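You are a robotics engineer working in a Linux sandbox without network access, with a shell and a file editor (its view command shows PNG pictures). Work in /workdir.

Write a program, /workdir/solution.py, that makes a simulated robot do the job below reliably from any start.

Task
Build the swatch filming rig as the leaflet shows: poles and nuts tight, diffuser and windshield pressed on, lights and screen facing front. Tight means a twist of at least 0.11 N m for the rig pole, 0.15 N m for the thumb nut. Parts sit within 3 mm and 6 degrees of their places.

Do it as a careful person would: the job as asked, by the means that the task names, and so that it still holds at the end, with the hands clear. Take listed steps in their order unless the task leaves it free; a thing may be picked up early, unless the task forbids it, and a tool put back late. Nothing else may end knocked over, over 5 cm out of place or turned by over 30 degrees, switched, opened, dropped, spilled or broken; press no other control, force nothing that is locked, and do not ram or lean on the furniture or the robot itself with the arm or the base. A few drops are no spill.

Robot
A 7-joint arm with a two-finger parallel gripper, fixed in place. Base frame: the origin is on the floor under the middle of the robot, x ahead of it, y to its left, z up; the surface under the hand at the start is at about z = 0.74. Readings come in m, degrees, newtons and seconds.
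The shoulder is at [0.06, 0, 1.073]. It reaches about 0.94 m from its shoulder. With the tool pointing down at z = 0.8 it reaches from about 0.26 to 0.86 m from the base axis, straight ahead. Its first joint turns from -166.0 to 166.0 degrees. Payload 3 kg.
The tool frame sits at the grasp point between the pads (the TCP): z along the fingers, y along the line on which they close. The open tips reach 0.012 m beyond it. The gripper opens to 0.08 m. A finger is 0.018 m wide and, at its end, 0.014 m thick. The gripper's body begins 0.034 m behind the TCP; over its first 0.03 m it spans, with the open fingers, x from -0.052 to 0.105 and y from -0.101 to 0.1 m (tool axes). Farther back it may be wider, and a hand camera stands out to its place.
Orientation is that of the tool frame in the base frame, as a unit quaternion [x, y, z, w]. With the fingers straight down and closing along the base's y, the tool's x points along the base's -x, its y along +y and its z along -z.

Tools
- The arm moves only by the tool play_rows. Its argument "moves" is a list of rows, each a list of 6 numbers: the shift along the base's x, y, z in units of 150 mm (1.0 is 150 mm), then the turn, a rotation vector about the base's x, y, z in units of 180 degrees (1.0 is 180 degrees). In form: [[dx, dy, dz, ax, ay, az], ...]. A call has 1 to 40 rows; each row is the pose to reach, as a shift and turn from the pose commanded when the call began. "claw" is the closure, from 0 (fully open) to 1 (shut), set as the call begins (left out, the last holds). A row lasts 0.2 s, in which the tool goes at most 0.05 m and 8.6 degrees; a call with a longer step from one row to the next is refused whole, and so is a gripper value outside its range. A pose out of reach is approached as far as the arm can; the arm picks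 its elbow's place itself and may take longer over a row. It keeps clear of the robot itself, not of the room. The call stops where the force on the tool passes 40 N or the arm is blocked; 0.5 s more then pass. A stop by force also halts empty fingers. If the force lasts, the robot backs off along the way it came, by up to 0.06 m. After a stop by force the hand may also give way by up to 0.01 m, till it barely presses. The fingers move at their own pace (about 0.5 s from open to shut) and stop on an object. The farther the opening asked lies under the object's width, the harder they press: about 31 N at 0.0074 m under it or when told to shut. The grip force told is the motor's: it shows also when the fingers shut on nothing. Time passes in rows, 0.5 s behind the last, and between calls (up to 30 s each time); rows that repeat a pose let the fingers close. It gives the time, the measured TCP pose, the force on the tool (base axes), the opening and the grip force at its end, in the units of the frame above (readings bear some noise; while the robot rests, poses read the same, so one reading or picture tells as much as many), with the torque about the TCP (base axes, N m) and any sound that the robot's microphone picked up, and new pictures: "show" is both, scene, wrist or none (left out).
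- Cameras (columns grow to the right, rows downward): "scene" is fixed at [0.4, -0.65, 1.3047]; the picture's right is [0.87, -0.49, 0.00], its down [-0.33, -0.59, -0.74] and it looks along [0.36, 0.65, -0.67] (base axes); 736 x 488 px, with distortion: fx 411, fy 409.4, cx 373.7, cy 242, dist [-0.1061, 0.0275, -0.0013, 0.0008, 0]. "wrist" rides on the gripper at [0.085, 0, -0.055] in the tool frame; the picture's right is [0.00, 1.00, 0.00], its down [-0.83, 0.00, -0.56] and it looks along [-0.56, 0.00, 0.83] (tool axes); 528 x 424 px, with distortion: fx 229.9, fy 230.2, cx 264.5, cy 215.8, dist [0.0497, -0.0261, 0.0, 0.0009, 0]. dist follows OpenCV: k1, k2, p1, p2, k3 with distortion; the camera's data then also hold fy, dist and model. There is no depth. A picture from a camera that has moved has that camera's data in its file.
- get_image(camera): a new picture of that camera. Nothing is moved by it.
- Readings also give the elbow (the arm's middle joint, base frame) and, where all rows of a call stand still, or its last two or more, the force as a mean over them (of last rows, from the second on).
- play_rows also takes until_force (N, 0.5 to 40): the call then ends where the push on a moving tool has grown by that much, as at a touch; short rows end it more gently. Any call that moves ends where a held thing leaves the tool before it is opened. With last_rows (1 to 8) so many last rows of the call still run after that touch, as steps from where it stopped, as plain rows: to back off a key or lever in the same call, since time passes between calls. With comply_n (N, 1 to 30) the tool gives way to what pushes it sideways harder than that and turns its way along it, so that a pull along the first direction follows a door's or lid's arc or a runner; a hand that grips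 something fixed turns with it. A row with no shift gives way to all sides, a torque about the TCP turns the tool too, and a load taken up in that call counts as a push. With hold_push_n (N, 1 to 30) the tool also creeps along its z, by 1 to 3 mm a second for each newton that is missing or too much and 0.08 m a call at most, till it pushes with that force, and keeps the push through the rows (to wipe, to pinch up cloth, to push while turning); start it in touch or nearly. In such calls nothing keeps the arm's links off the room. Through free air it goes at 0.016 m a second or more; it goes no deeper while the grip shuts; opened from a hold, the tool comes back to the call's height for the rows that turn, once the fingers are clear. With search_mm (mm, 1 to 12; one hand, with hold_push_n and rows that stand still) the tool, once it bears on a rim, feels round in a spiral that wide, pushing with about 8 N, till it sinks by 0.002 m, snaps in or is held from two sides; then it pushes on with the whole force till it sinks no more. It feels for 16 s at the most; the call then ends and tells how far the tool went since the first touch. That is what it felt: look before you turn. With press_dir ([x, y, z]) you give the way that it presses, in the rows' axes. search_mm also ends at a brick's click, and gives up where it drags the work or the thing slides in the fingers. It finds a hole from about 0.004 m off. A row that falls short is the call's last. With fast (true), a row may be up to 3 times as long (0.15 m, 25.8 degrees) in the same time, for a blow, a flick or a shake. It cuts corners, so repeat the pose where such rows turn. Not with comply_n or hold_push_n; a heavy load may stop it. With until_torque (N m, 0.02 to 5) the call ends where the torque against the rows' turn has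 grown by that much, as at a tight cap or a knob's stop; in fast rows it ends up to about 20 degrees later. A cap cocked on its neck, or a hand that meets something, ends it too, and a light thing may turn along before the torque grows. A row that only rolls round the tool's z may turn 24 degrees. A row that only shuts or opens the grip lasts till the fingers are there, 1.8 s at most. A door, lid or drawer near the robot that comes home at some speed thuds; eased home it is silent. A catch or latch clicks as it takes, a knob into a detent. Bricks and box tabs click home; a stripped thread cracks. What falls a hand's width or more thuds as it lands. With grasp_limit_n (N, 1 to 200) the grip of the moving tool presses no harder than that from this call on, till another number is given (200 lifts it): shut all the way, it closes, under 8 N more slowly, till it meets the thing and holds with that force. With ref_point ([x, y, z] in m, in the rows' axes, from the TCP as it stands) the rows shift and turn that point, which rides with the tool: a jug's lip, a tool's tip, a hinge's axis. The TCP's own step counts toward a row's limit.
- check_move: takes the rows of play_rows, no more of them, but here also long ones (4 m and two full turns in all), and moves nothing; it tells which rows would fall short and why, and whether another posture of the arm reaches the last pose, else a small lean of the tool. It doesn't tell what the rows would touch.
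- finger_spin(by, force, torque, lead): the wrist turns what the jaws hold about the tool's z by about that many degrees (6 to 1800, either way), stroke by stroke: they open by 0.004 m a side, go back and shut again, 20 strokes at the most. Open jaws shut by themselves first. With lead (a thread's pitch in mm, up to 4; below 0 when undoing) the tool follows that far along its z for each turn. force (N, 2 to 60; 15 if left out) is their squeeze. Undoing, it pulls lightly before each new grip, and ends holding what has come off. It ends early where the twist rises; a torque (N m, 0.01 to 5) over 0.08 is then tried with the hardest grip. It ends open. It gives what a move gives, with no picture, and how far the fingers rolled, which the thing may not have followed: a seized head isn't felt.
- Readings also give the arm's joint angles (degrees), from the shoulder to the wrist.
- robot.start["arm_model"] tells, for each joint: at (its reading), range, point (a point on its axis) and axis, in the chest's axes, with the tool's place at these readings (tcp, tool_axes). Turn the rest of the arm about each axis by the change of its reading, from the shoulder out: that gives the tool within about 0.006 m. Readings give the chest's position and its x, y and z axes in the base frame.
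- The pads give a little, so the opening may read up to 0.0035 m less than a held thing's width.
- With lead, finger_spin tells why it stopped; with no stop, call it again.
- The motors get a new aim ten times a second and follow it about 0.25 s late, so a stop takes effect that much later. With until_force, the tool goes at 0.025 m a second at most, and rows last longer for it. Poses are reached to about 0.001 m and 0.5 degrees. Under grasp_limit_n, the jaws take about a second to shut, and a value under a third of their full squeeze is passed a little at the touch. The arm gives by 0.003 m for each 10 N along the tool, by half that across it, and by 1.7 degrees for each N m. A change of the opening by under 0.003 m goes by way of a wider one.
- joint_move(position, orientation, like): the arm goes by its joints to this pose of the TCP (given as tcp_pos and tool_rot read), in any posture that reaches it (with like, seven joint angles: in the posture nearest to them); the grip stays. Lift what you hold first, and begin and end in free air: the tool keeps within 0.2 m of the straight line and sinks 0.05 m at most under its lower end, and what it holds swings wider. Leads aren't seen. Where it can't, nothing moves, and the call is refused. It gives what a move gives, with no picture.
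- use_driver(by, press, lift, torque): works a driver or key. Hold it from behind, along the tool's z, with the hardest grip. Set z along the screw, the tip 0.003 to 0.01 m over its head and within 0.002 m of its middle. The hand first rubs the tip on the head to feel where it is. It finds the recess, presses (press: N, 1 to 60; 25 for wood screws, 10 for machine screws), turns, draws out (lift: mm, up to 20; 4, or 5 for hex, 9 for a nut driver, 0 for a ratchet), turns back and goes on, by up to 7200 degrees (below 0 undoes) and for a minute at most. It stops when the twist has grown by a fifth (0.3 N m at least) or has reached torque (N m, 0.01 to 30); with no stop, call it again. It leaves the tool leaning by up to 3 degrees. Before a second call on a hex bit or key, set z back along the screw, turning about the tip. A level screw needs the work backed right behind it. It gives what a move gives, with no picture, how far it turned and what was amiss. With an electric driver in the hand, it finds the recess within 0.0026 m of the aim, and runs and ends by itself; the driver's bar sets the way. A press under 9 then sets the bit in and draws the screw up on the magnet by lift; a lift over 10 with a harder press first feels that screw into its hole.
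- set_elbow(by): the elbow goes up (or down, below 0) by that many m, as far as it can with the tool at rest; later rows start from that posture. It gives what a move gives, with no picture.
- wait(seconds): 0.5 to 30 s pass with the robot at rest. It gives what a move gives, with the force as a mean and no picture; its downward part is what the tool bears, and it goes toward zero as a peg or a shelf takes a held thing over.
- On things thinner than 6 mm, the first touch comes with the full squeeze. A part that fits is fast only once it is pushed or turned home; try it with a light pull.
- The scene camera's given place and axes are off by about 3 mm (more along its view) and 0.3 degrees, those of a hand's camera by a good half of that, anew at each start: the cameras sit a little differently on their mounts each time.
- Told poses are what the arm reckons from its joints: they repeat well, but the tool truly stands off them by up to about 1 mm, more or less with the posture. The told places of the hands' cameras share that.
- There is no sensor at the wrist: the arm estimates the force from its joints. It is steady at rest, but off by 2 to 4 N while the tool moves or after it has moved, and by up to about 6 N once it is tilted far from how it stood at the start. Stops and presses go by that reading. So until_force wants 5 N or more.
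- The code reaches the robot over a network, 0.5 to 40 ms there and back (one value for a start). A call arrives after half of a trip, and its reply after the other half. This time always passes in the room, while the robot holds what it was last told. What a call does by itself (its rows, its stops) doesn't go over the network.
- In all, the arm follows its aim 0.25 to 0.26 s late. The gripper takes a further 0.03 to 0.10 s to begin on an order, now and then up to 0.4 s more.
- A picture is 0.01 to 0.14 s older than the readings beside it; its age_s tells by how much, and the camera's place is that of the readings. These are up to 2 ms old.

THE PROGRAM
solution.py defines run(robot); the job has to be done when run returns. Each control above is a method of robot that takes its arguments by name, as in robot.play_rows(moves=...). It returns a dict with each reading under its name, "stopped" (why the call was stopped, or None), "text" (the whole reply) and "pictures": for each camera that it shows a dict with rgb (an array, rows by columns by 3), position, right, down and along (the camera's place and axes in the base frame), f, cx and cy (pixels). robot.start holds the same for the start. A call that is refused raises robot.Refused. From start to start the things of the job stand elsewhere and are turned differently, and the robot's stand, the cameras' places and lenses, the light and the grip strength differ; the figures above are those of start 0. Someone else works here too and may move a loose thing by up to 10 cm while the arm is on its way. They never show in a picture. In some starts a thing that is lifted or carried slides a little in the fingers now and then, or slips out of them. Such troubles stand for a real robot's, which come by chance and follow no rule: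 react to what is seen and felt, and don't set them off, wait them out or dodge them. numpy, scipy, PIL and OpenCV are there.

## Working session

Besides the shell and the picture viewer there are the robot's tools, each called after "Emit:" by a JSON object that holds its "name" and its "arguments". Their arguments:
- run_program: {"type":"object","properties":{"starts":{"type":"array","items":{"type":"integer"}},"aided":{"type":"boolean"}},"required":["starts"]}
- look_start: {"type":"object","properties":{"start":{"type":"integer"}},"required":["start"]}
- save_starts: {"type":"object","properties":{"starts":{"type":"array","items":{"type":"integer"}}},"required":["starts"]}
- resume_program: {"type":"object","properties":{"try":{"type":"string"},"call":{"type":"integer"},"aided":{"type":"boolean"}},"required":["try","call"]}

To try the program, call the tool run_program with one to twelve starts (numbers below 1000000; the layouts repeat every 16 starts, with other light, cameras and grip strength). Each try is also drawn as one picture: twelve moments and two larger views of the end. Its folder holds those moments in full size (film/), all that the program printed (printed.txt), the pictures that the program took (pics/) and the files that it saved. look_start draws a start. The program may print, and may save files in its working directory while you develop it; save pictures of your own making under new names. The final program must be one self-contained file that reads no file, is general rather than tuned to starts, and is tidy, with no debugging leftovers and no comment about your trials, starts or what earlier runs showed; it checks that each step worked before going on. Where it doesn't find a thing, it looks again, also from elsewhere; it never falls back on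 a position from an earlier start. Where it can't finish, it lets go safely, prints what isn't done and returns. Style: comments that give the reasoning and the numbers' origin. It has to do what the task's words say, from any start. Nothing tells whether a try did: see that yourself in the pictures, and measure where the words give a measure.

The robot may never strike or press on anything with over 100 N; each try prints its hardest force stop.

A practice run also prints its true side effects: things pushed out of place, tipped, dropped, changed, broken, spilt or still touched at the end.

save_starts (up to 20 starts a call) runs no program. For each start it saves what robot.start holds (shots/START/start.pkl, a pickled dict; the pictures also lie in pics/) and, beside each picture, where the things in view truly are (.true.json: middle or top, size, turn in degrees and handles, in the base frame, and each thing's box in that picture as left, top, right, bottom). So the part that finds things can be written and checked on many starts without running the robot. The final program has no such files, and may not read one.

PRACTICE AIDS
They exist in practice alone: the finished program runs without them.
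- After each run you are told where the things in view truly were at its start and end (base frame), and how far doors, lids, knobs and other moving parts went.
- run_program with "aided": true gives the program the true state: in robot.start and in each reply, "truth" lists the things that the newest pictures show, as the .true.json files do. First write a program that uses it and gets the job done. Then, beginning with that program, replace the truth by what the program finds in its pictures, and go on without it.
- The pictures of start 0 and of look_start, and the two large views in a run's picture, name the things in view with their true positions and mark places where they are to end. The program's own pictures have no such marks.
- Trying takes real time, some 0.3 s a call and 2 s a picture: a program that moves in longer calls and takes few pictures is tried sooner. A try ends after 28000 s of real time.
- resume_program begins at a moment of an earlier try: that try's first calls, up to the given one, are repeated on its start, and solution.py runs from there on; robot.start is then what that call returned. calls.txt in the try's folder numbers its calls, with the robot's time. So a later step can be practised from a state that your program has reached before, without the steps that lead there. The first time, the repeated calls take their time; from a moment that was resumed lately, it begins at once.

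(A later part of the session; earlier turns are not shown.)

```bash
cd /workdir && ls && wc -l src/* && cat src/a_geom.py src/b_parts.py
```

```text
devlib.py
last.sh
lf.py
lf2.py
mk0.sh
mont.py
pics
runs
shots
solution.py
src
start0
t1.py
t2.py
t3.py
tab.py
  303 src/a_geom.py
   44 src/b_parts.py
   42 src/base0.py
  157 src/c_view.py
   62 src/d_arm.py
   43 src/dev0.py
  651 total
import cv2
import numpy as np
from scipy import ndimage
from scipy.spatial.transform import Rotation

# Lengths are in mm and angles in degrees, poses are 4 x 4 matrices in the base frame.
TABLE = 740.0
X, Y, Z = np.eye(3)


class Trouble(Exception):
    """A step did not work; the message says what was seen or felt."""


# ----------------------------------------------------------------------------- poses

def unit(v):
    return v / np.maximum(np.linalg.norm(v, axis=-1, keepdims=True), 1e-9)


def norm(v):
    return np.linalg.norm(v, axis=-1)


def dot(a, b):
    return (a * b).sum(-1)


def shift(*offset):
    pose = np.eye(4)
    pose[:3, 3] = np.ravel(offset)
    return pose


def turn(axis, degrees=1.0):
    """A turn by degrees about a unit axis, or by a rotation vector in degrees."""
    pose = np.eye(4)
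    pose[:3, :3] = cv2.Rodrigues(np.radians(degrees) * np.asarray(axis, float))[0]
    return pose


def inv(pose):
    return np.linalg.inv(pose)


def carry(pose, points):
    return np.asarray(points, float) @ pose[:3, :3].T + pose[:3, 3]


def rotvec(pose):
    return Rotation.from_matrix(pose[..., :3, :3]).as_rotvec(degrees=True)


def difference(a, b):
    """The shift and the rotation vector (base axes) that lead from pose a to pose b."""
    return b[:3, 3] - a[:3, 3], rotvec(b @ inv(a))


def nudged(pose, offset, rotation, about=None):
    about = pose[:3, 3] if about is None else about
    return shift(about + offset) @ turn(rotation) @ shift(-about) @ pose


def angle(a, b):
    return np.degrees(np.arccos(np.clip(dot(unit(a), unit(b)), -1, 1)))


def bearing(v):
    return np.degrees(np.arctan2(v[..., 1], v[..., 0]))


def wrap(degrees):
    return (degrees + 180) % 360 - 180


def spread(low, high, step):
    return np.linspace(low, high, max(2, int(np.ceil((high - low) / step)) + 1))


# ----------------------------------------------------------------------------- solids
# One model of each thing serves for finding it, for measuring it and for keeping clear of it.
# Edges are cut into strokes of a few points each; averaging along a stroke tames the grain.

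STROKE = 4

# The way in which red, green and blue change on stepping off each paint, where that is sure.
FADES = {"dark": (1, 1, 1), "cream": (-1, -1, -1), "red": (-2, 1, 1), "pink": (-1, 1, 0),
         "blue": (1, 0, -1), "yellow": (-1, -1, 2), "orange": (-1, 0, 1)}


def strokes(count):
    """Fractions of an edge's length, as count strokes."""
    return ((np.arange(count * STROKE) + 0.5) / (count * STROKE)).reshape(count, STROKE, 1)


def slab(origin, ray, low, high):
    """From where to where along a ray one coordinate lies between low and high."""
    ray = np.where(np.abs(ray) < 1e-9, 1e-9, ray)
    a, b = (low - origin) / ray, (high - origin) / ray
    return np.minimum(a, b), np.maximum(a, b)


def outside(excess):
    """Signed distance from the amounts by which points exceed a solid's bounds."""
    return norm(np.maximum(excess, 0)) + np.minimum(excess.max(-1), 0)


class Box:
    """A block; each extent is (low, high), or one number for a width about zero."""

    def __init__(self, x, y, z, paint=None, bevel=0.8):
        spans = [(-s / 2, s / 2) if np.isscalar(s) else sorted(s) for s in (x, y, z)]
        self.low, self.high = np.array(spans, float).T
        self.middle, self.half = (self.low + self.high) / 2, (self.high - self.low) / 2
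        self.paint, self.bevel = paint, bevel

    def edges(self):
        """Yields strokes with the normals of the two faces that meet there."""
        for k in range(3):
            along, first, second = np.roll(np.eye(3), -k, 0)
            reach = self.half[k] - min(1.5, self.half[k] / 2)
            if reach > 1:
                run = (2 * strokes(int(np.clip(round(reach / 4.5), 1, 8))) - 1) * reach * along
                for a in (first, -first):
                    for b in (second, -second):
                        yield self.middle + (a + b) * self.half + run, a, b

    def flanks(self, eye):
        return []

    def skin(self, step):
        """Yields points on the surface with their normals."""
        for k in range(3):
            for side in (-1, 1):
                axes = [spread(low, high, step) for low, high in zip(self.low, self.high)]
                axes[k] = [self.middle[k] + side * self.half[k]]
                yield np.stack(np.meshgrid(*axes), -1).reshape(-1, 3), side * np.eye(3)[k]

    def distance(self, points):
        return outside(np.abs(points - self.middle) - self.half)

    def blocks(self, eye, rays, grow):
        enter, leave = slab(eye, rays, self.low - grow, self.high + grow)
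        return np.maximum(enter.max(-1), 0) < np.minimum(leave.min(-1), 1)


class Round:
    """A solid turned about z from (radius, height) pairs, with a bore right through if given."""

    def __init__(self, profile, paint=None, at=(0, 0), bore=0.0, bevel=0.4):
        self.radii, self.heights = np.array(profile, float).T
        self.at = np.array([*at, 0.0])
        self.paint, self.bore, self.bevel = paint, bore, bevel

    @staticmethod
    def spokes(turns):
        return np.cos(2 * np.pi * turns) * X + np.sin(2 * np.pi * turns) * Y

    def edges(self):
        for end, cap in ((0, -Z), (-1, Z)):
            for radius, side in ((self.radii[end], 1), (self.bore, -1)):
                if radius > 1.5:
                    out = self.spokes(strokes(int(np.clip(1.2 * radius, 6, 28))))
                    yield self.at + radius * out + self.heights[end] * Z, cap, side * out

    def flanks(self, eye):
        """Yields the strokes where the line of sight grazes the wall, with the wall's normals."""
        eye = eye - self.at
        for r0, r1, z0, z1 in zip(self.radii, self.radii[1:], self.heights, self.heights[1:]):
            part = 0.05 + 0.9 * strokes(int(np.ceil((z1 - z0) / 11)))
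            radius, z, slope = r0 + (r1 - r0) * part, z0 + (z1 - z0) * part, (r0 - r1) / (z1 - z0)
            cosine = (radius + slope * (z - eye[2])) / max(norm(eye[:2]), 1e-6)
            if np.abs(cosine).max() < 0.95 and z1 - z0 > 1.2:
                for side in (-1, 1):
                    out = self.spokes(bearing(eye) / 360 + side * np.arccos(cosine) / (2 * np.pi))
                    yield self.at + radius * out + z * Z, unit(out + slope * Z)

    def skin(self, step):
        def ring(radius):
            count = max(1, int(2 * np.pi * radius / step) + 1)
            return self.spokes(np.arange(count)[:, None] / count)

        for z in spread(self.heights[0], self.heights[-1], step):
            for radius, side in ((np.interp(z, self.heights, self.radii), 1), (self.bore, -1)):
                if radius:
                    yield self.at + radius * ring(radius) + z * Z, side * ring(radius)
        for end, cap in ((0, -Z), (-1, Z)):
            for radius in spread(self.bore, self.radii[end], step)[bool(self.bore):-1]:
                yield self.at + radius * ring(radius) + self.heights[end] * Z, cap

    def distance(self, points):
        radius, z = norm(points[..., :2] - self.at[:2]), points[..., 2]
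        radial = radius - np.interp(z, self.heights, self.radii)
        if self.bore:
            radial = np.maximum(radial, self.bore - radius)
        return outside(np.stack([radial, np.maximum(self.heights[0] - z, z - self.heights[-1])], -1))

    def blocks(self, eye, rays, grow):
        eye = eye - self.at
        square = np.maximum(dot(rays[..., :2], rays[..., :2]), 1e-9)
        nearest = -dot(rays[..., :2], eye[:2]) / square
        miss = dot(eye[:2], eye[:2]) - nearest ** 2 * square

        def chord(radius):
            half = np.sqrt(np.maximum(radius ** 2 - miss, 0) / square)
            return nearest - half, nearest + half

        hit = np.zeros(rays.shape[:-1], bool)
        for k in range(len(self.radii) - 1):
            # A cone counts as its outer cylinder when grown, as its inner one when shrunk.
            radius = (max if grow > 0 else min)(self.radii[k:k + 2]) + grow
            low, high = slab(eye[2], rays[..., 2], self.heights[k] - grow, self.heights[k + 1] + grow)
            enter, leave = chord(radius)
            enter, leave = np.maximum(np.maximum(enter, low), 0), np.minimum(np.minimum(leave, high), 1)
            into, out_of = chord(self.bore and self.bore - grow)
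            hit |= (enter < leave) & ~((into <= enter) & (leave <= out_of))
        return hit


def rim(width, depth, at):
    """The mouth of an oblong pocket in a top face, as strokes with their faces' normals."""
    for along, across, length, span in ((X, Y, width, depth), (Y, X, depth, width)):
        run = (strokes(int(np.clip(round(length / 12), 1, 4))) - 0.5) * (length - 2) * along
        for side in (-1, 1):
            yield np.array(at) + run + side * span / 2 * across, Z, -side * across


class Shape:
    """A rigid thing made of solids, with further edges (marks) that have no bulk."""

    def __init__(self, *solids, marks=(), step=4.0):
        self.solids = solids
        edges, skin = [], []
        for index, solid in enumerate(solids):
            def exposed(points):
                gaps = [other.distance(points) for other in solids if other is not solid]
                return np.min(gaps + [np.ones(points.shape[:-1])], 0) > 0.3

            for points, a, b in solid.edges():
                edge = np.stack(np.broadcast_arrays(points, a, b, solid.bevel, FADES.get(solid.paint, 0)), 1)
                edges.append(edge[exposed(points).all(1)])
            for points, normals in solid.skin(step):
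                skin.append(np.stack(np.broadcast_arrays(points, normals, index), 1)[exposed(points)])
        edges += [np.stack(np.broadcast_arrays(*edge, 0, 0), 1) for mark in marks for edge in mark]
        self.edges = np.concatenate(edges).transpose(1, 0, 2, 3)
        self.points, self.normals, owner = np.concatenate(skin).transpose(1, 0, 2)
        self.paints = np.array([solid.paint or "" for solid in solids])[owner[:, 0].astype(int)]
        self.middle = (self.points.min(0) + self.points.max(0)) / 2
        self.radius = norm(self.points - self.middle).max()

    def distance(self, points):
        return np.min([solid.distance(points) for solid in self.solids], 0)

    def blocks(self, eye, points, grow):
        """Whether the thing, grown by so much, stands between the eye and each point."""
        return np.any([solid.blocks(eye, points - eye, grow) for solid in self.solids], 0)

    def outline(self, eye):
        """The strokes seen from eye: points, direction across, fade, and which form the silhouette."""
        points, a, b, bevel, fade = self.edges
        sight = unit(points - eye)
        facing_a, facing_b = -dot(a, sight).mean(1), -dot(b, sight).mean(1)
        outer = facing_a * facing_b < 0
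        across = unit(np.cross(np.cross(a, b), sight))
        across *= np.where(dot(across, a + b).sum(1) < 0, -1, 1)[:, None, None]
        points = points + bevel * (np.where(outer[:, None, None], across, unit(a + b)) - a - b)
        keep = outer | (np.minimum(facing_a, facing_b) > 0.2)
        found = [(points[keep], across[keep], fade[keep, 0], outer[keep])]
        for solid in self.solids:
            found += [(p, n, np.ones((len(p), 3)) * FADES.get(solid.paint, 0), np.ones(len(p), bool))
                      for p, n in solid.flanks(eye)]
        points, across, fade, outer = (np.concatenate(column) for column in zip(*found))
        seen = ~self.blocks(eye, points, -0.6).any(1)
        points, across, fade, outer = points[seen], across[seen], fade[seen], outer[seen]
        before_itself = self.blocks(eye, 2 * (points + 1.5 * across) - eye, -0.1).any(1)
        return points, across, fade, outer & ~before_itself


class Body:
    """A shape at a pose."""

    def __init__(self, shape, pose):
        self.shape, self.pose = shape, pose

    @property
    def middle(self):
        return carry(self.pose, self.shape.middle)

    @property
    def points(self):
        return carry(self.pose, self.shape.points)

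    def distance(self, points):
        return self.shape.distance(carry(inv(self.pose), points))

    def blocks(self, eye, points, grow):
        rays = points - eye
        along = np.clip(dot(rays, self.middle - eye) / dot(rays, rays), 0, 1)
        near = norm(eye + along[..., None] * rays - self.middle) < self.shape.radius + grow
        if near.any():
            back = inv(self.pose)
            near[near] = self.shape.blocks(carry(back, eye), carry(back, points[near]), grow)
        return near


# ----------------------------------------------------------------------------- the kit
# Sizes are measured on close pictures of the parts. A part's x runs to the right and its y to
# the back as the leaflet draws it, z up from its lowest face; the two rings have z along the
# direction in which they shine.

DECK = 24.0                     # height of the foot's top
STUD_X, STUD_Y = 95.0, 30.0     # the foot's two studs
POLE_BODY = 75.0
BAR_TOP = 16.0
SOCKET_X = 60.0                 # the bar's outer sockets; a third lies between them
PEG, PEG_LENGTH = 11.4, 12.0    # the square peg of the microphone and both lights
RING_PEG_END = 147.0            # from the ring light's centre

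FOOT = Shape(
    Box(230, 120, (0, DECK), "dark", 1.0),
    *[Round([(3, DECK), (3, 32), (2.2, 33)], at=(x, STUD_Y)) for x in (-STUD_X, STUD_X)],
    marks=[rim(62, 25, (0, 20, DECK - 0.5)), rim(76, 11, (0, -40, DECK - 0.5)), rim(32, 12, (80, -30, DECK - 0.5))],
    step=6)
POLE = Shape(Round([(11, 0), (11, POLE_BODY)], "metal"), Round([(3, POLE_BODY), (3, 98), (2, 99)]))
BATTERY = Shape(Box(60, 23, (0, 34), "white", 1.0))
BAR = Shape(
    Box(220, 26, (0, BAR_TOP), "dark", 1.0),
    marks=[rim(12.5, 12.5, (x, 0, BAR_TOP - 0.5)) for x in (-SOCKET_X, 0, SOCKET_X)])
NUT = Shape(Round([(12.9, 0), (12.9, 15)], "red"))
MICROPHONE = Shape(
    Box(PEG, PEG, (0, PEG_LENGTH), bevel=0.5), Round([(10.4, PEG_LENGTH), (10.4, 44)], "blue"),
    Round([(7.9, 44), (7.9, 63), (5, 68)], "metal"))
FILL_LIGHT = Shape(
    Box(PEG, PEG, (0, PEG_LENGTH), bevel=0.5), Round([(8.5, PEG_LENGTH), (8.5, 30)]),
    Box(39.6, (-8.2, 13.8), (30, 70), "dark", 1.0),
    *[Box((20 * side, 23 * side), (-16, 2), (30, 70), "dark", 0.4) for side in (-1, 1)],
    *[Box((16.3 * side, 20 * side), (-16, -13), (30, 70), "dark", 0.4) for side in (-1, 1)],
    Box(40, (-16, -8), (30, 33), "dark", 0.4))
FILTER = Shape(Box(38, 3, (0, 50), "orange", 0.3))
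WINDSHIELD = Shape(Round([(12, 0), (13, 3), (14.2, 17), (13.2, 28), (9, 33.5), (1, 35)], "pink"))
RING_LIGHT = Shape(
    Round([(62, 0), (62, 18)], "dark", bore=40), Box(22, (PEG_LENGTH - RING_PEG_END, -60), (1, 17), "dark"),
    Box(PEG, (-RING_PEG_END, PEG_LENGTH - RING_PEG_END), (9 - PEG / 2, 9 + PEG / 2), bevel=0.5),
    Round([(60, 18), (60, 18.5)], "cream", bore=40.5, bevel=0))
DIFFUSER = Shape(Round([(59, 0), (59, 11)], "white", bore=41))
REMOTE = Shape(Box(30, 9, (0, 50), "yellow"))
PHONE = Shape(Box(74, 9, (0, 146), "phone", 1.0))
```

```bash
cd /workdir && cat src/c_view.py src/d_arm.py src/dev0.py mk0.sh last.sh devlib.py mont.py tab.py
```

```text
# ----------------------------------------------------------------------------- the hand

def hand_shape(gap, made={}):
    gap = round(gap)
    if gap not in made:
        fingers = [Box(width, (side * (gap / 2 + inner), side * (gap / 2 + outer)), z)
                   for side in (-1, 1) for width, inner, outer, z in ((18, 0, 15, (-6, 12)), (21, 9, 21, (-34, -6)))]
        made[gap] = Shape(*fingers, Box(34, 204, (-50, -34)), Box(50, 208, (-100, -50)), step=30)
    return made[gap]


class View:
    """One picture with its camera. mount[0] corrects the told pose of the camera."""

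    def __init__(self, picture, mount, covers=()):
        self.told = shift(1000 * np.asarray(picture["position"]))
        axes = np.array([picture[name] for name in ("right", "down", "along")], float).T
        self.told[:3, :3] = Rotation.from_matrix(axes).as_matrix()
        self.mount, self.covers = mount, list(covers)
        self.focal = np.array([picture["f"], picture.get("fy", picture["f"])])
        self.centre = np.array([picture["cx"], picture["cy"]])
        self.dist = picture.get("dist", np.zeros(5))
        rgb = np.asarray(picture["rgb"], np.float32)
        self.size = np.array(rgb.shape[1::-1])
        few = cv2.blur(rgb, (5, 5))[:2 * len(rgb) // 3:4, ::4].reshape(-1, 3)
        level = few.min(1)
        self.rgb = rgb / np.median(few[level >= np.percentile(level, 70)], 0)

    @property
    def pose(self):
        return self.told @ self.mount

    @property
    def eye(self):
        return self.pose[:3, 3]

    def project(self, points):
        """Pixels of base-frame points (OpenCV's lens model); far off the picture if out of view."""
        local = carry(inv(self.pose), points)
        depth = np.maximum(local[..., 2], 1e-3)
        x, y = np.clip(local[..., 0] / depth, -9, 9), np.clip(local[..., 1] / depth, -9, 9)
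        k1, k2, p1, p2, k3 = self.dist
        r = x * x + y * y
        gain = 1 + r * (k1 + r * (k2 + r * k3))
        bent = np.stack([x * gain + 2 * p1 * x * y + p2 * (r + 2 * x * x),
                         y * gain + 2 * p2 * x * y + p1 * (r + 2 * y * y)], -1)
        return np.where(r[..., None] < 2.6, bent * self.focal + self.centre, -999).astype(np.float32)

    def sees(self, points, others=(), margin=3):
        pixels = self.project(points)
        seen = ((pixels > margin) & (pixels < self.size - 1 - margin)).all(-1)
        for body in [*self.covers, *others]:
            if seen.any():
                seen[seen] = ~body.blocks(self.eye, points[seen] + 3 * unit(self.eye - points[seen]), 1.2)
        return seen

    def sample(self, points, image=None):
        pixels = self.project(points)
        image = self.rgb if image is None else image
        values = cv2.remap(image, pixels.reshape(len(pixels), -1, 2), None, cv2.INTER_LINEAR,
                           borderMode=cv2.BORDER_REPLICATE)
        return values.reshape(pixels.shape[:-1] + image.shape[2:])


class Edges:
    """How the colour changes across a body's strokes, up to reach pixels to either side."""

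    STEP = 0.5

    def __init__(self, body, views, others, reach):
        self.offsets = np.arange(-reach, reach + 0.01, self.STEP)
        columns = []
        for index, view in enumerate(views):
            points, across, fade, outer = body.shape.outline(carry(inv(body.pose), view.eye))
            points, across = carry(body.pose, points), across @ body.pose[:3, :3].T
            seen = view.sees(points, others).all(1)
            if seen.any():
                points, across = points[seen], across[seen]
                pixel = 1 / np.maximum(norm(view.project(points + across) - view.project(points)).mean(1), 0.05)
                line = points[:, :, None] + across[:, :, None] * np.outer(pixel, self.offsets)[:, None, :, None]
                columns.append((points.mean(1), unit(across.mean(1)), outer[seen], pixel,
                                np.full(len(points), index), view.sample(line).mean(1), fade[seen]))
        self.count = sum(len(column[0]) for column in columns)
        if self.count:
            self.points, self.across, self.outer, self.pixel, self.view, colours, fade = (
                np.concatenate(column) for column in zip(*columns))
            slope = ndimage.gaussian_filter1d(colours, 0.6 / self.STEP, 1, order=1, mode="nearest")
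            self.slope = norm(slope) / self.STEP / np.sqrt(3) * np.where(dot(slope, fade[:, None]) < 0, 0.15, 1)

    def strength(self):
        # A step of 2 % of the table's brightness per pixel is about where grain ends.
        return self.slope ** 2 / (self.slope ** 2 + 0.02 ** 2)

    def nearest(self, width):
        """Offset (pixels) and strength of the likeliest step within about width of each stroke."""
        before, here, after = self.slope[:, :-2], self.slope[:, 1:-1], self.slope[:, 2:]
        likely = here * ((here >= before) & (here > after)) * np.exp(-0.5 * (self.offsets[1:-1] / width) ** 2)
        best = (np.arange(self.count), likely.argmax(1))
        bend = np.maximum(2 * here[best] - before[best] - after[best], 1e-9)
        between = np.clip((after[best] - before[best]) / (2 * bend), -0.5, 0.5)
        return self.offsets[1:-1][best[1]] + between * self.STEP, self.strength()[:, 1:-1][best] * (likely[best] > 0)

    def levers(self, about, axes=np.eye(3)):
        """Pixels that each stroke moves per mm of shift and per degree of turn about a point."""
        spin = np.radians(np.cross(self.points - about, self.across))
        return np.hstack([self.across @ axes, spin @ axes]) / self.pixel[:, None]

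    def pulls(self, width):
        """Offsets with their weights for least squares."""
        offset, strength = self.nearest(width)
        return offset, strength * np.where(self.outer, 1, 0.2) / (1 + (2 * offset / width) ** 2) ** 2 / 0.4 ** 2


def fit(body, views, slack, others=(), axes=np.eye(3), about=None, widths=(4, 2.5, 1.5, 1.2, 1.0)):
    """Moves a body onto its edges. slack: how far it may be off, as 3 shifts and 3 turns about axes."""
    about = body.middle if about is None else about
    stiffness = 1 / np.maximum(np.array(slack, float), 1e-3) ** 2
    start, moved = body.pose, np.zeros(6)
    for width in widths:
        edges = Edges(body, views, others, np.ceil(2 * width) + 2)
        if edges.count < 3:
            break
        offset, weight = edges.pulls(width)
        levers = edges.levers(about + axes @ moved[:3], axes)
        normal = levers.T * weight @ levers + np.diag(stiffness)
        moved += np.linalg.solve(normal, levers.T @ (weight * offset) - stiffness * moved)
        body.pose = nudged(start, axes @ moved[:3], axes @ moved[3:], about)
        body.sigma = np.sqrt(np.diag(np.linalg.inv(normal)))
    return moved


def calibrate(bodies, views, widths=(5, 3, 2, 1.5, 1.0, 1.0)):
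    """Corrects the camera's mount, in place, so that resting bodies agree between the views."""
    mount = views[0].mount
    for width in widths:
        size = 6 + 6 * len(bodies)
        stiffness = 1 / np.array([2, 2, 3, 0.2, 0.2, 0.2] + [50, 50, 0.5, 0.1, 0.1, 20] * len(bodies)) ** 2
        moved = np.zeros(size)
        moved[:6] = np.r_[mount[:3, 3], rotvec(mount)]
        normal, pull = np.diag(stiffness), np.zeros(size)
        for k, body in enumerate(bodies, 1):
            moved[6 * k + 2:6 * k + 5] = body.pose[2, 3] - TABLE, *np.degrees(np.cross(Z, body.pose[:3, 2]))[:2]
            for view in views:
                edges = Edges(body, [view], [b for b in bodies if b is not body], np.ceil(2 * width) + 2)
                if edges.count:
                    offset, weight = edges.pulls(width)
                    levers = np.zeros((edges.count, size))
                    levers[:, :6] = -edges.levers(view.eye, view.pose[:3, :3])
                    levers[:, 6 * k:6 * k + 6] = edges.levers(body.middle)
                    normal += levers.T * weight @ levers
                    pull += levers.T @ (weight * offset)
        step = np.linalg.solve(normal, pull - stiffness * moved).reshape(-1, 2, 3)
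        mount[:] = mount @ shift(step[0, 0]) @ turn(step[0, 1])
        for body, (offset, rotation) in zip(bodies, step[1:]):
            body.pose = nudged(body.pose, offset, rotation, body.middle)


# ----------------------------------------------------------------------------- the arm

DOWN = np.diag([-1.0, 1.0, -1.0, 1.0])      # fingers down, the camera looking along +x
FULL_GAP = 80.0


def line(start, end, step=45.0, turn_step=8.0):
    """Poses along a straight move, within what one row may do (50 mm, 8.6 degrees)."""
    offset, rotation = difference(start, end)
    count = int(np.ceil(max(norm(offset) / step, norm(rotation) / turn_step, 1)))
    return [nudged(start, offset * k / count, rotation * k / count) for k in range(1, count + 1)]


class Arm:
    """The robot's controls in this program's units. aim is the pose last commanded."""

    def __init__(self, robot):
        self.robot = robot
        self.take(robot.start)
        self.aim = self.pose

    def take(self, reply):
        self.reply, self.text = reply, reply["text"]
        self.pose = shift(1000 * np.array(reply["tcp_pos"]))
        self.pose[:3, :3] = Rotation.from_quat(reply["tool_rot"]).as_matrix()
        self.gap = 1000 * reply["finger_gap"]
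        self.force = np.array(reply.get("mean force", reply["wrist_force"]))
        self.joints = np.array(reply["joint angles"])

    def play(self, poses, gap=None, **options):
        """Goes through the poses; tells whether the arm got to the end of them."""
        if gap is not None:
            options["claw"] = float(np.clip(1 - gap / FULL_GAP, 0, 1))
        for first in range(0, len(poses), 40):
            part = poses[first:first + 40]
            rows = [(np.concatenate(difference(self.aim, pose)) / np.repeat([150, 180], 3)).tolist() for pose in part]
            self.take(self.robot.play_rows(moves=rows, **options))
            self.aim = part[-1]
            offset, rotation = difference(self.pose, self.aim)
            if self.reply["stopped"] or norm(offset) > 4 or norm(rotation) > 2.5:
                self.aim = self.pose
                return False
        return True

    def move(self, pose, step=45.0, **options):
        return self.play(line(self.aim, pose, step), **options)

    def move_by(self, offset, step=45.0, **options):
        return self.move(shift(offset) @ self.aim, step, **options)

    def stay(self, rows=1, **options):
        return self.play([self.aim] * rows, **options)

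    def settle(self, pose, within=0.25):
        """Takes out the millimetre or so by which friction leaves the arm short of a pose."""
        for _ in range(4):
            offset, rotation = difference(self.pose, pose)
            if norm(offset[:2]) < within and abs(offset[2]) < 3 * within and norm(rotation) < 0.3:
                break
            self.move(nudged(self.aim, offset, rotation))

import pickle,time
np.set_printoptions(precision=2,suppress=True,linewidth=200)
def brief(r):
    skip=('joint angles','elbow','chest','joints allow','tool_rot')
    return ' | '.join(l for l in r['text'].split('\n') if not l.startswith(skip)).replace('wrist_force','F').replace('finger_gap','gap').replace('grip_force','gf').replace('tcp_pos','p')
SH={'rig foot':FOOT,'cross bar':BAR,'ring light':RING_LIGHT,'microphone':MICROPHONE,'fill light':FILL_LIGHT,'colour filter':FILTER,'shutter remote':REMOTE,'battery pack':BATTERY,'phone':PHONE,'rig pole':POLE,'thumb nut':NUT,'diffuser ring':DIFFUSER,'foam windshield':WINDSHIELD}
class Lab:
    def __init__(s,robot,mount=None):
        s.robot=robot; s.a=Arm(robot); s.mount=np.eye(4) if mount is None else mount; s.shots=[]; s.truth=robot.start.get('truth')
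    def look(s,tag='',cam='wrist'):
        r=s.robot.get_image(camera=cam); c=dict(r['pictures'][cam]); s.truth=r['truth']
        c.update(tag=tag,tcp=s.a.reply['tcp_pos'],rot=s.a.reply['tool_rot'],truth=r['truth'],gap=s.a.gap/1000); s.shots.append(c)
        pickle.dump(c,open('shots.pkl','ab'))
        return View(c,s.mount,[Body(hand_shape(s.a.gap),s.a.pose)])
    def tell(s,*names):
        for t in s.truth:
            if t['name'] in names: print('   TRUE',{k:v for k,v in t.items() if k not in('size','box')})
    def body(s,name,i=0,truth=None):
        t=[t for t in (truth or s.truth) if t['name']==name][i]; sh=SH[name]
        return Body(sh,shift(1000*np.array(t['centre']))@turn(Z,t['yaw'])@shift(-sh.middle))
    def go(s,T,H=1000,**k):
        a=s.a; up=a.aim.copy(); up[2,3]=max(H,up[2,3]); T2=T.copy(); T2[2,3]=max(H,T[2,3])
        y0=bearing(-a.aim[:3,0]);y1=bearing(-T[:3,0]); b0=bearing(up[:3,3]);b1=bearing(T[:3,3])
        y0=b0+45+wrap(y0-b0-45);y1=b1+45+wrap(y1-b1-45)
        mid=shift((up[:3,3]+T2[:3,3])/2)@turn(Z,(y0+y1)/2)@DOWN
        if not a.play(line(a.aim,up)+line(up,mid)+line(mid,T2)+line(T2,T),**k): print('SHORT',a.text)
    def say(s,tag): print(tag,brief(s.a.reply))
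    def measure(s,b,T,tag,slack=(3,3,.5,0,0,3),**k):
        s.go(T@shift(-45,0,0),**k); v=[s.look(tag)]; s.a.move(T); v.append(s.look(tag)); print('fit',tag,fit(b,v,slack),b.sigma)
    def pick(s,b,G,gap,tag,up=50):
        s.measure(b,shift(0,0,up)@b.pose@G,tag,gap=80); a=s.a
        a.stay(gap=gap); T=b.pose@G; a.move(T,15); a.settle(T); s.look(tag+' at'); a.stay(gap=0); s.say('grip '+tag)
        s.H=inv(a.pose)@b.pose; s.look(tag+' shut'); a.move_by(Z*30,10); s.look(tag+' held')
    def over(s,goal,up,**k):
        T=shift(0,0,up)@goal@inv(s.H); s.go(shift(0,0,10)@T,**k); s.a.move(T,5); print('miss',*difference(s.a.pose,T)); s.a.settle(T); print('settled',*difference(s.a.pose,T))
    def rel(s,goal,tag):
        print(tag,'part-goal',*difference(goal,s.a.pose@s.H),brief(s.a.reply))
def toward(b,yaw,z): return turn(Z,yaw-bearing(b.pose[:3,0]))@shift(0,0,z)@DOWN
def fresh(L,name,i,T0,yaw=None):
    b=L.body(name,i,T0); L.go(shift(*(b.middle[:2]*0.93),900)@turn(Z,bearing(b.middle))@DOWN,H=950); L.a.stay(10); L.look('fresh')
    c=[L.body(name,k) for k in range(sum(t['name']==name for t in L.truth))]
    c=min(c,key=lambda c:norm(c.middle-b.middle)); print(name,'moved',c.middle-b.middle,time.ctime(),L.a.reply['t']); return c
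cat src/a_geom.py src/b_parts.py src/c_view.py src/d_arm.py src/dev0.py - > solution.py
date; cat $(ls -d runs/* | tail -${2:-1} | head -1)/printed.txt | sed 's/the force on the tool changed by as much as was asked.*/FORCE/; s/moment: [^|]*| //; s/F: [^|]*| mean force/mF/' | cut -c1-${1:-260}
import pickle,sys
def load(*parts):
    g={}
    exec(compile(''.join(open(f'/workdir/src/{p}.py').read() for p in parts),'sol','exec'),g); return g
import numpy as np,cv2
def overlay(view,bodies,centre,half,size=520,gamma=0.5,dots=True):
    c=view.project(np.array(centre,float)[None])[0]; h=half*view.focal[0]/np.linalg.norm(view.eye-centre); s=size/(2*h)
    M=np.array([[s,0,size/2-s*c[0]],[0,s,size/2-s*c[1]]])
    im=cv2.warpAffine((np.clip(view.rgb*0.85,0,1)**gamma*255).astype(np.uint8),M,(size,size),flags=cv2.INTER_CUBIC)
    for b in bodies:
        Ti=np.linalg.inv(b.pose); p,a,_,o=b.shape.outline(Ti[:3,:3]@view.eye+Ti[:3,3]); p=p@b.pose[:3,:3].T+b.pose[:3,3]
        ok=view.sees(p).all(1)
        for st,oo,k in zip(view.project(p),o,ok):
            for u in st:
                if k: cv2.circle(im,tuple(int(round(x*16)) for x in M@[u[0],u[1],1]),14,(255,0,0) if oo else (0,255,0),-1,cv2.LINE_AA,4)
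    return im
import pickle,numpy as np,cv2,sys
def mont(ims,out,cols=3,gamma=1.0):
    h=max(i.shape[0] for i in ims);w=max(i.shape[1] for i in ims)
    rows=-(-len(ims)//cols);W=np.zeros((rows*h,cols*w,3),np.uint8)
    for k,i in enumerate(ims): W[(k//cols)*h:(k//cols)*h+i.shape[0],(k%cols)*w:(k%cols)*w+i.shape[1]]=i
    W=(255*(W/255.)**gamma).astype(np.uint8)
    cv2.imwrite(out,W[...,::-1])
def up(i,f): return cv2.resize(np.ascontiguousarray(i),None,fx=f,fy=f,interpolation=cv2.INTER_CUBIC if f>1 else cv2.INTER_AREA)
from scipy.spatial.transform import Rotation as Rot
def proj(c,P):
    R=np.array([c['right'],c['down'],c['along']]);q=(P-c['position'])@R.T
    x=q[...,0]/q[...,2];y=q[...,1]/q[...,2];k1,k2,p1,p2,k3=c['dist'];r=x*x+y*y;g=1+r*(k1+r*(k2+r*k3))
    return np.stack([(x*g+2*p1*x*y+p2*(r+2*x*x))*c['f']+c['cx'],(y*g+p1*(r+2*y*y)+2*p2*x*y)*c['fy']+c['cy']],-1)
def ortho(c,o,ex,ey,xr,yr,s=5,grid=10):
    X,Y=np.meshgrid(np.arange(xr[0],xr[1],1/s),np.arange(yr[0],yr[1],1/s))
    P=np.array(o)+X[...,None]*np.array(ex)/1000+Y[...,None]*np.array(ey)/1000
    im=cv2.remap(c['rgb'],proj(c,P).astype(np.float32),None,cv2.INTER_CUBIC)
    for x in range(int(np.ceil(xr[0]/grid))*grid,xr[1],grid):
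        for y in range(int(np.ceil(yr[0]/grid))*grid,yr[1],grid):
            cv2.drawMarker(im,(int((x-xr[0])*s),int((y-yr[0])*s)),(0,255,0),0,5)
        cv2.putText(im,str(x),(int((x-xr[0])*s)-8,12),0,0.35,(0,255,255))
    for y in range(int(np.ceil(yr[0]/grid))*grid,yr[1],grid): cv2.putText(im,str(y),(0,int((y-yr[0])*s)+4),0,0.35,(0,255,255))
    return im
import json,pickle,numpy as np
D={}
for i in range(16):
    th=[]
    for c in('scene','wrist'):
        for t in json.load(open(f'shots/{i}/pics/000_{c}.true.json'))['things']:
            if not any(u['name']==t['name'] and u['centre']==t['centre'] for u in th): th.append(t)
    for t in th: D.setdefault(t['name'],[]).append((i,t))
    s=pickle.load(open(f'shots/{i}/start.pkl','rb'))
    w=s['pictures']['wrist'];c=s['pictures']['scene']
    print(i,s['tcp_pos'],s['tool_rot'],s['chest position'],w['rgb'].shape,w['f'],np.round(w['position']-s['tcp_pos'],3),w['along'].round(2),c['position'],c['f'])
for n,l in D.items():
    print(n,set(tuple(t['size']) for i,t in l),set(tuple(t['foot_top_z']) for i,t in l), set(k for i,t in l for k in t))
    print('   ',' '.join(f"{i}:({t['centre'][0]:.2f},{t['centre'][1]:.2f},{t['yaw']:.0f})" for i,t in l))
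```

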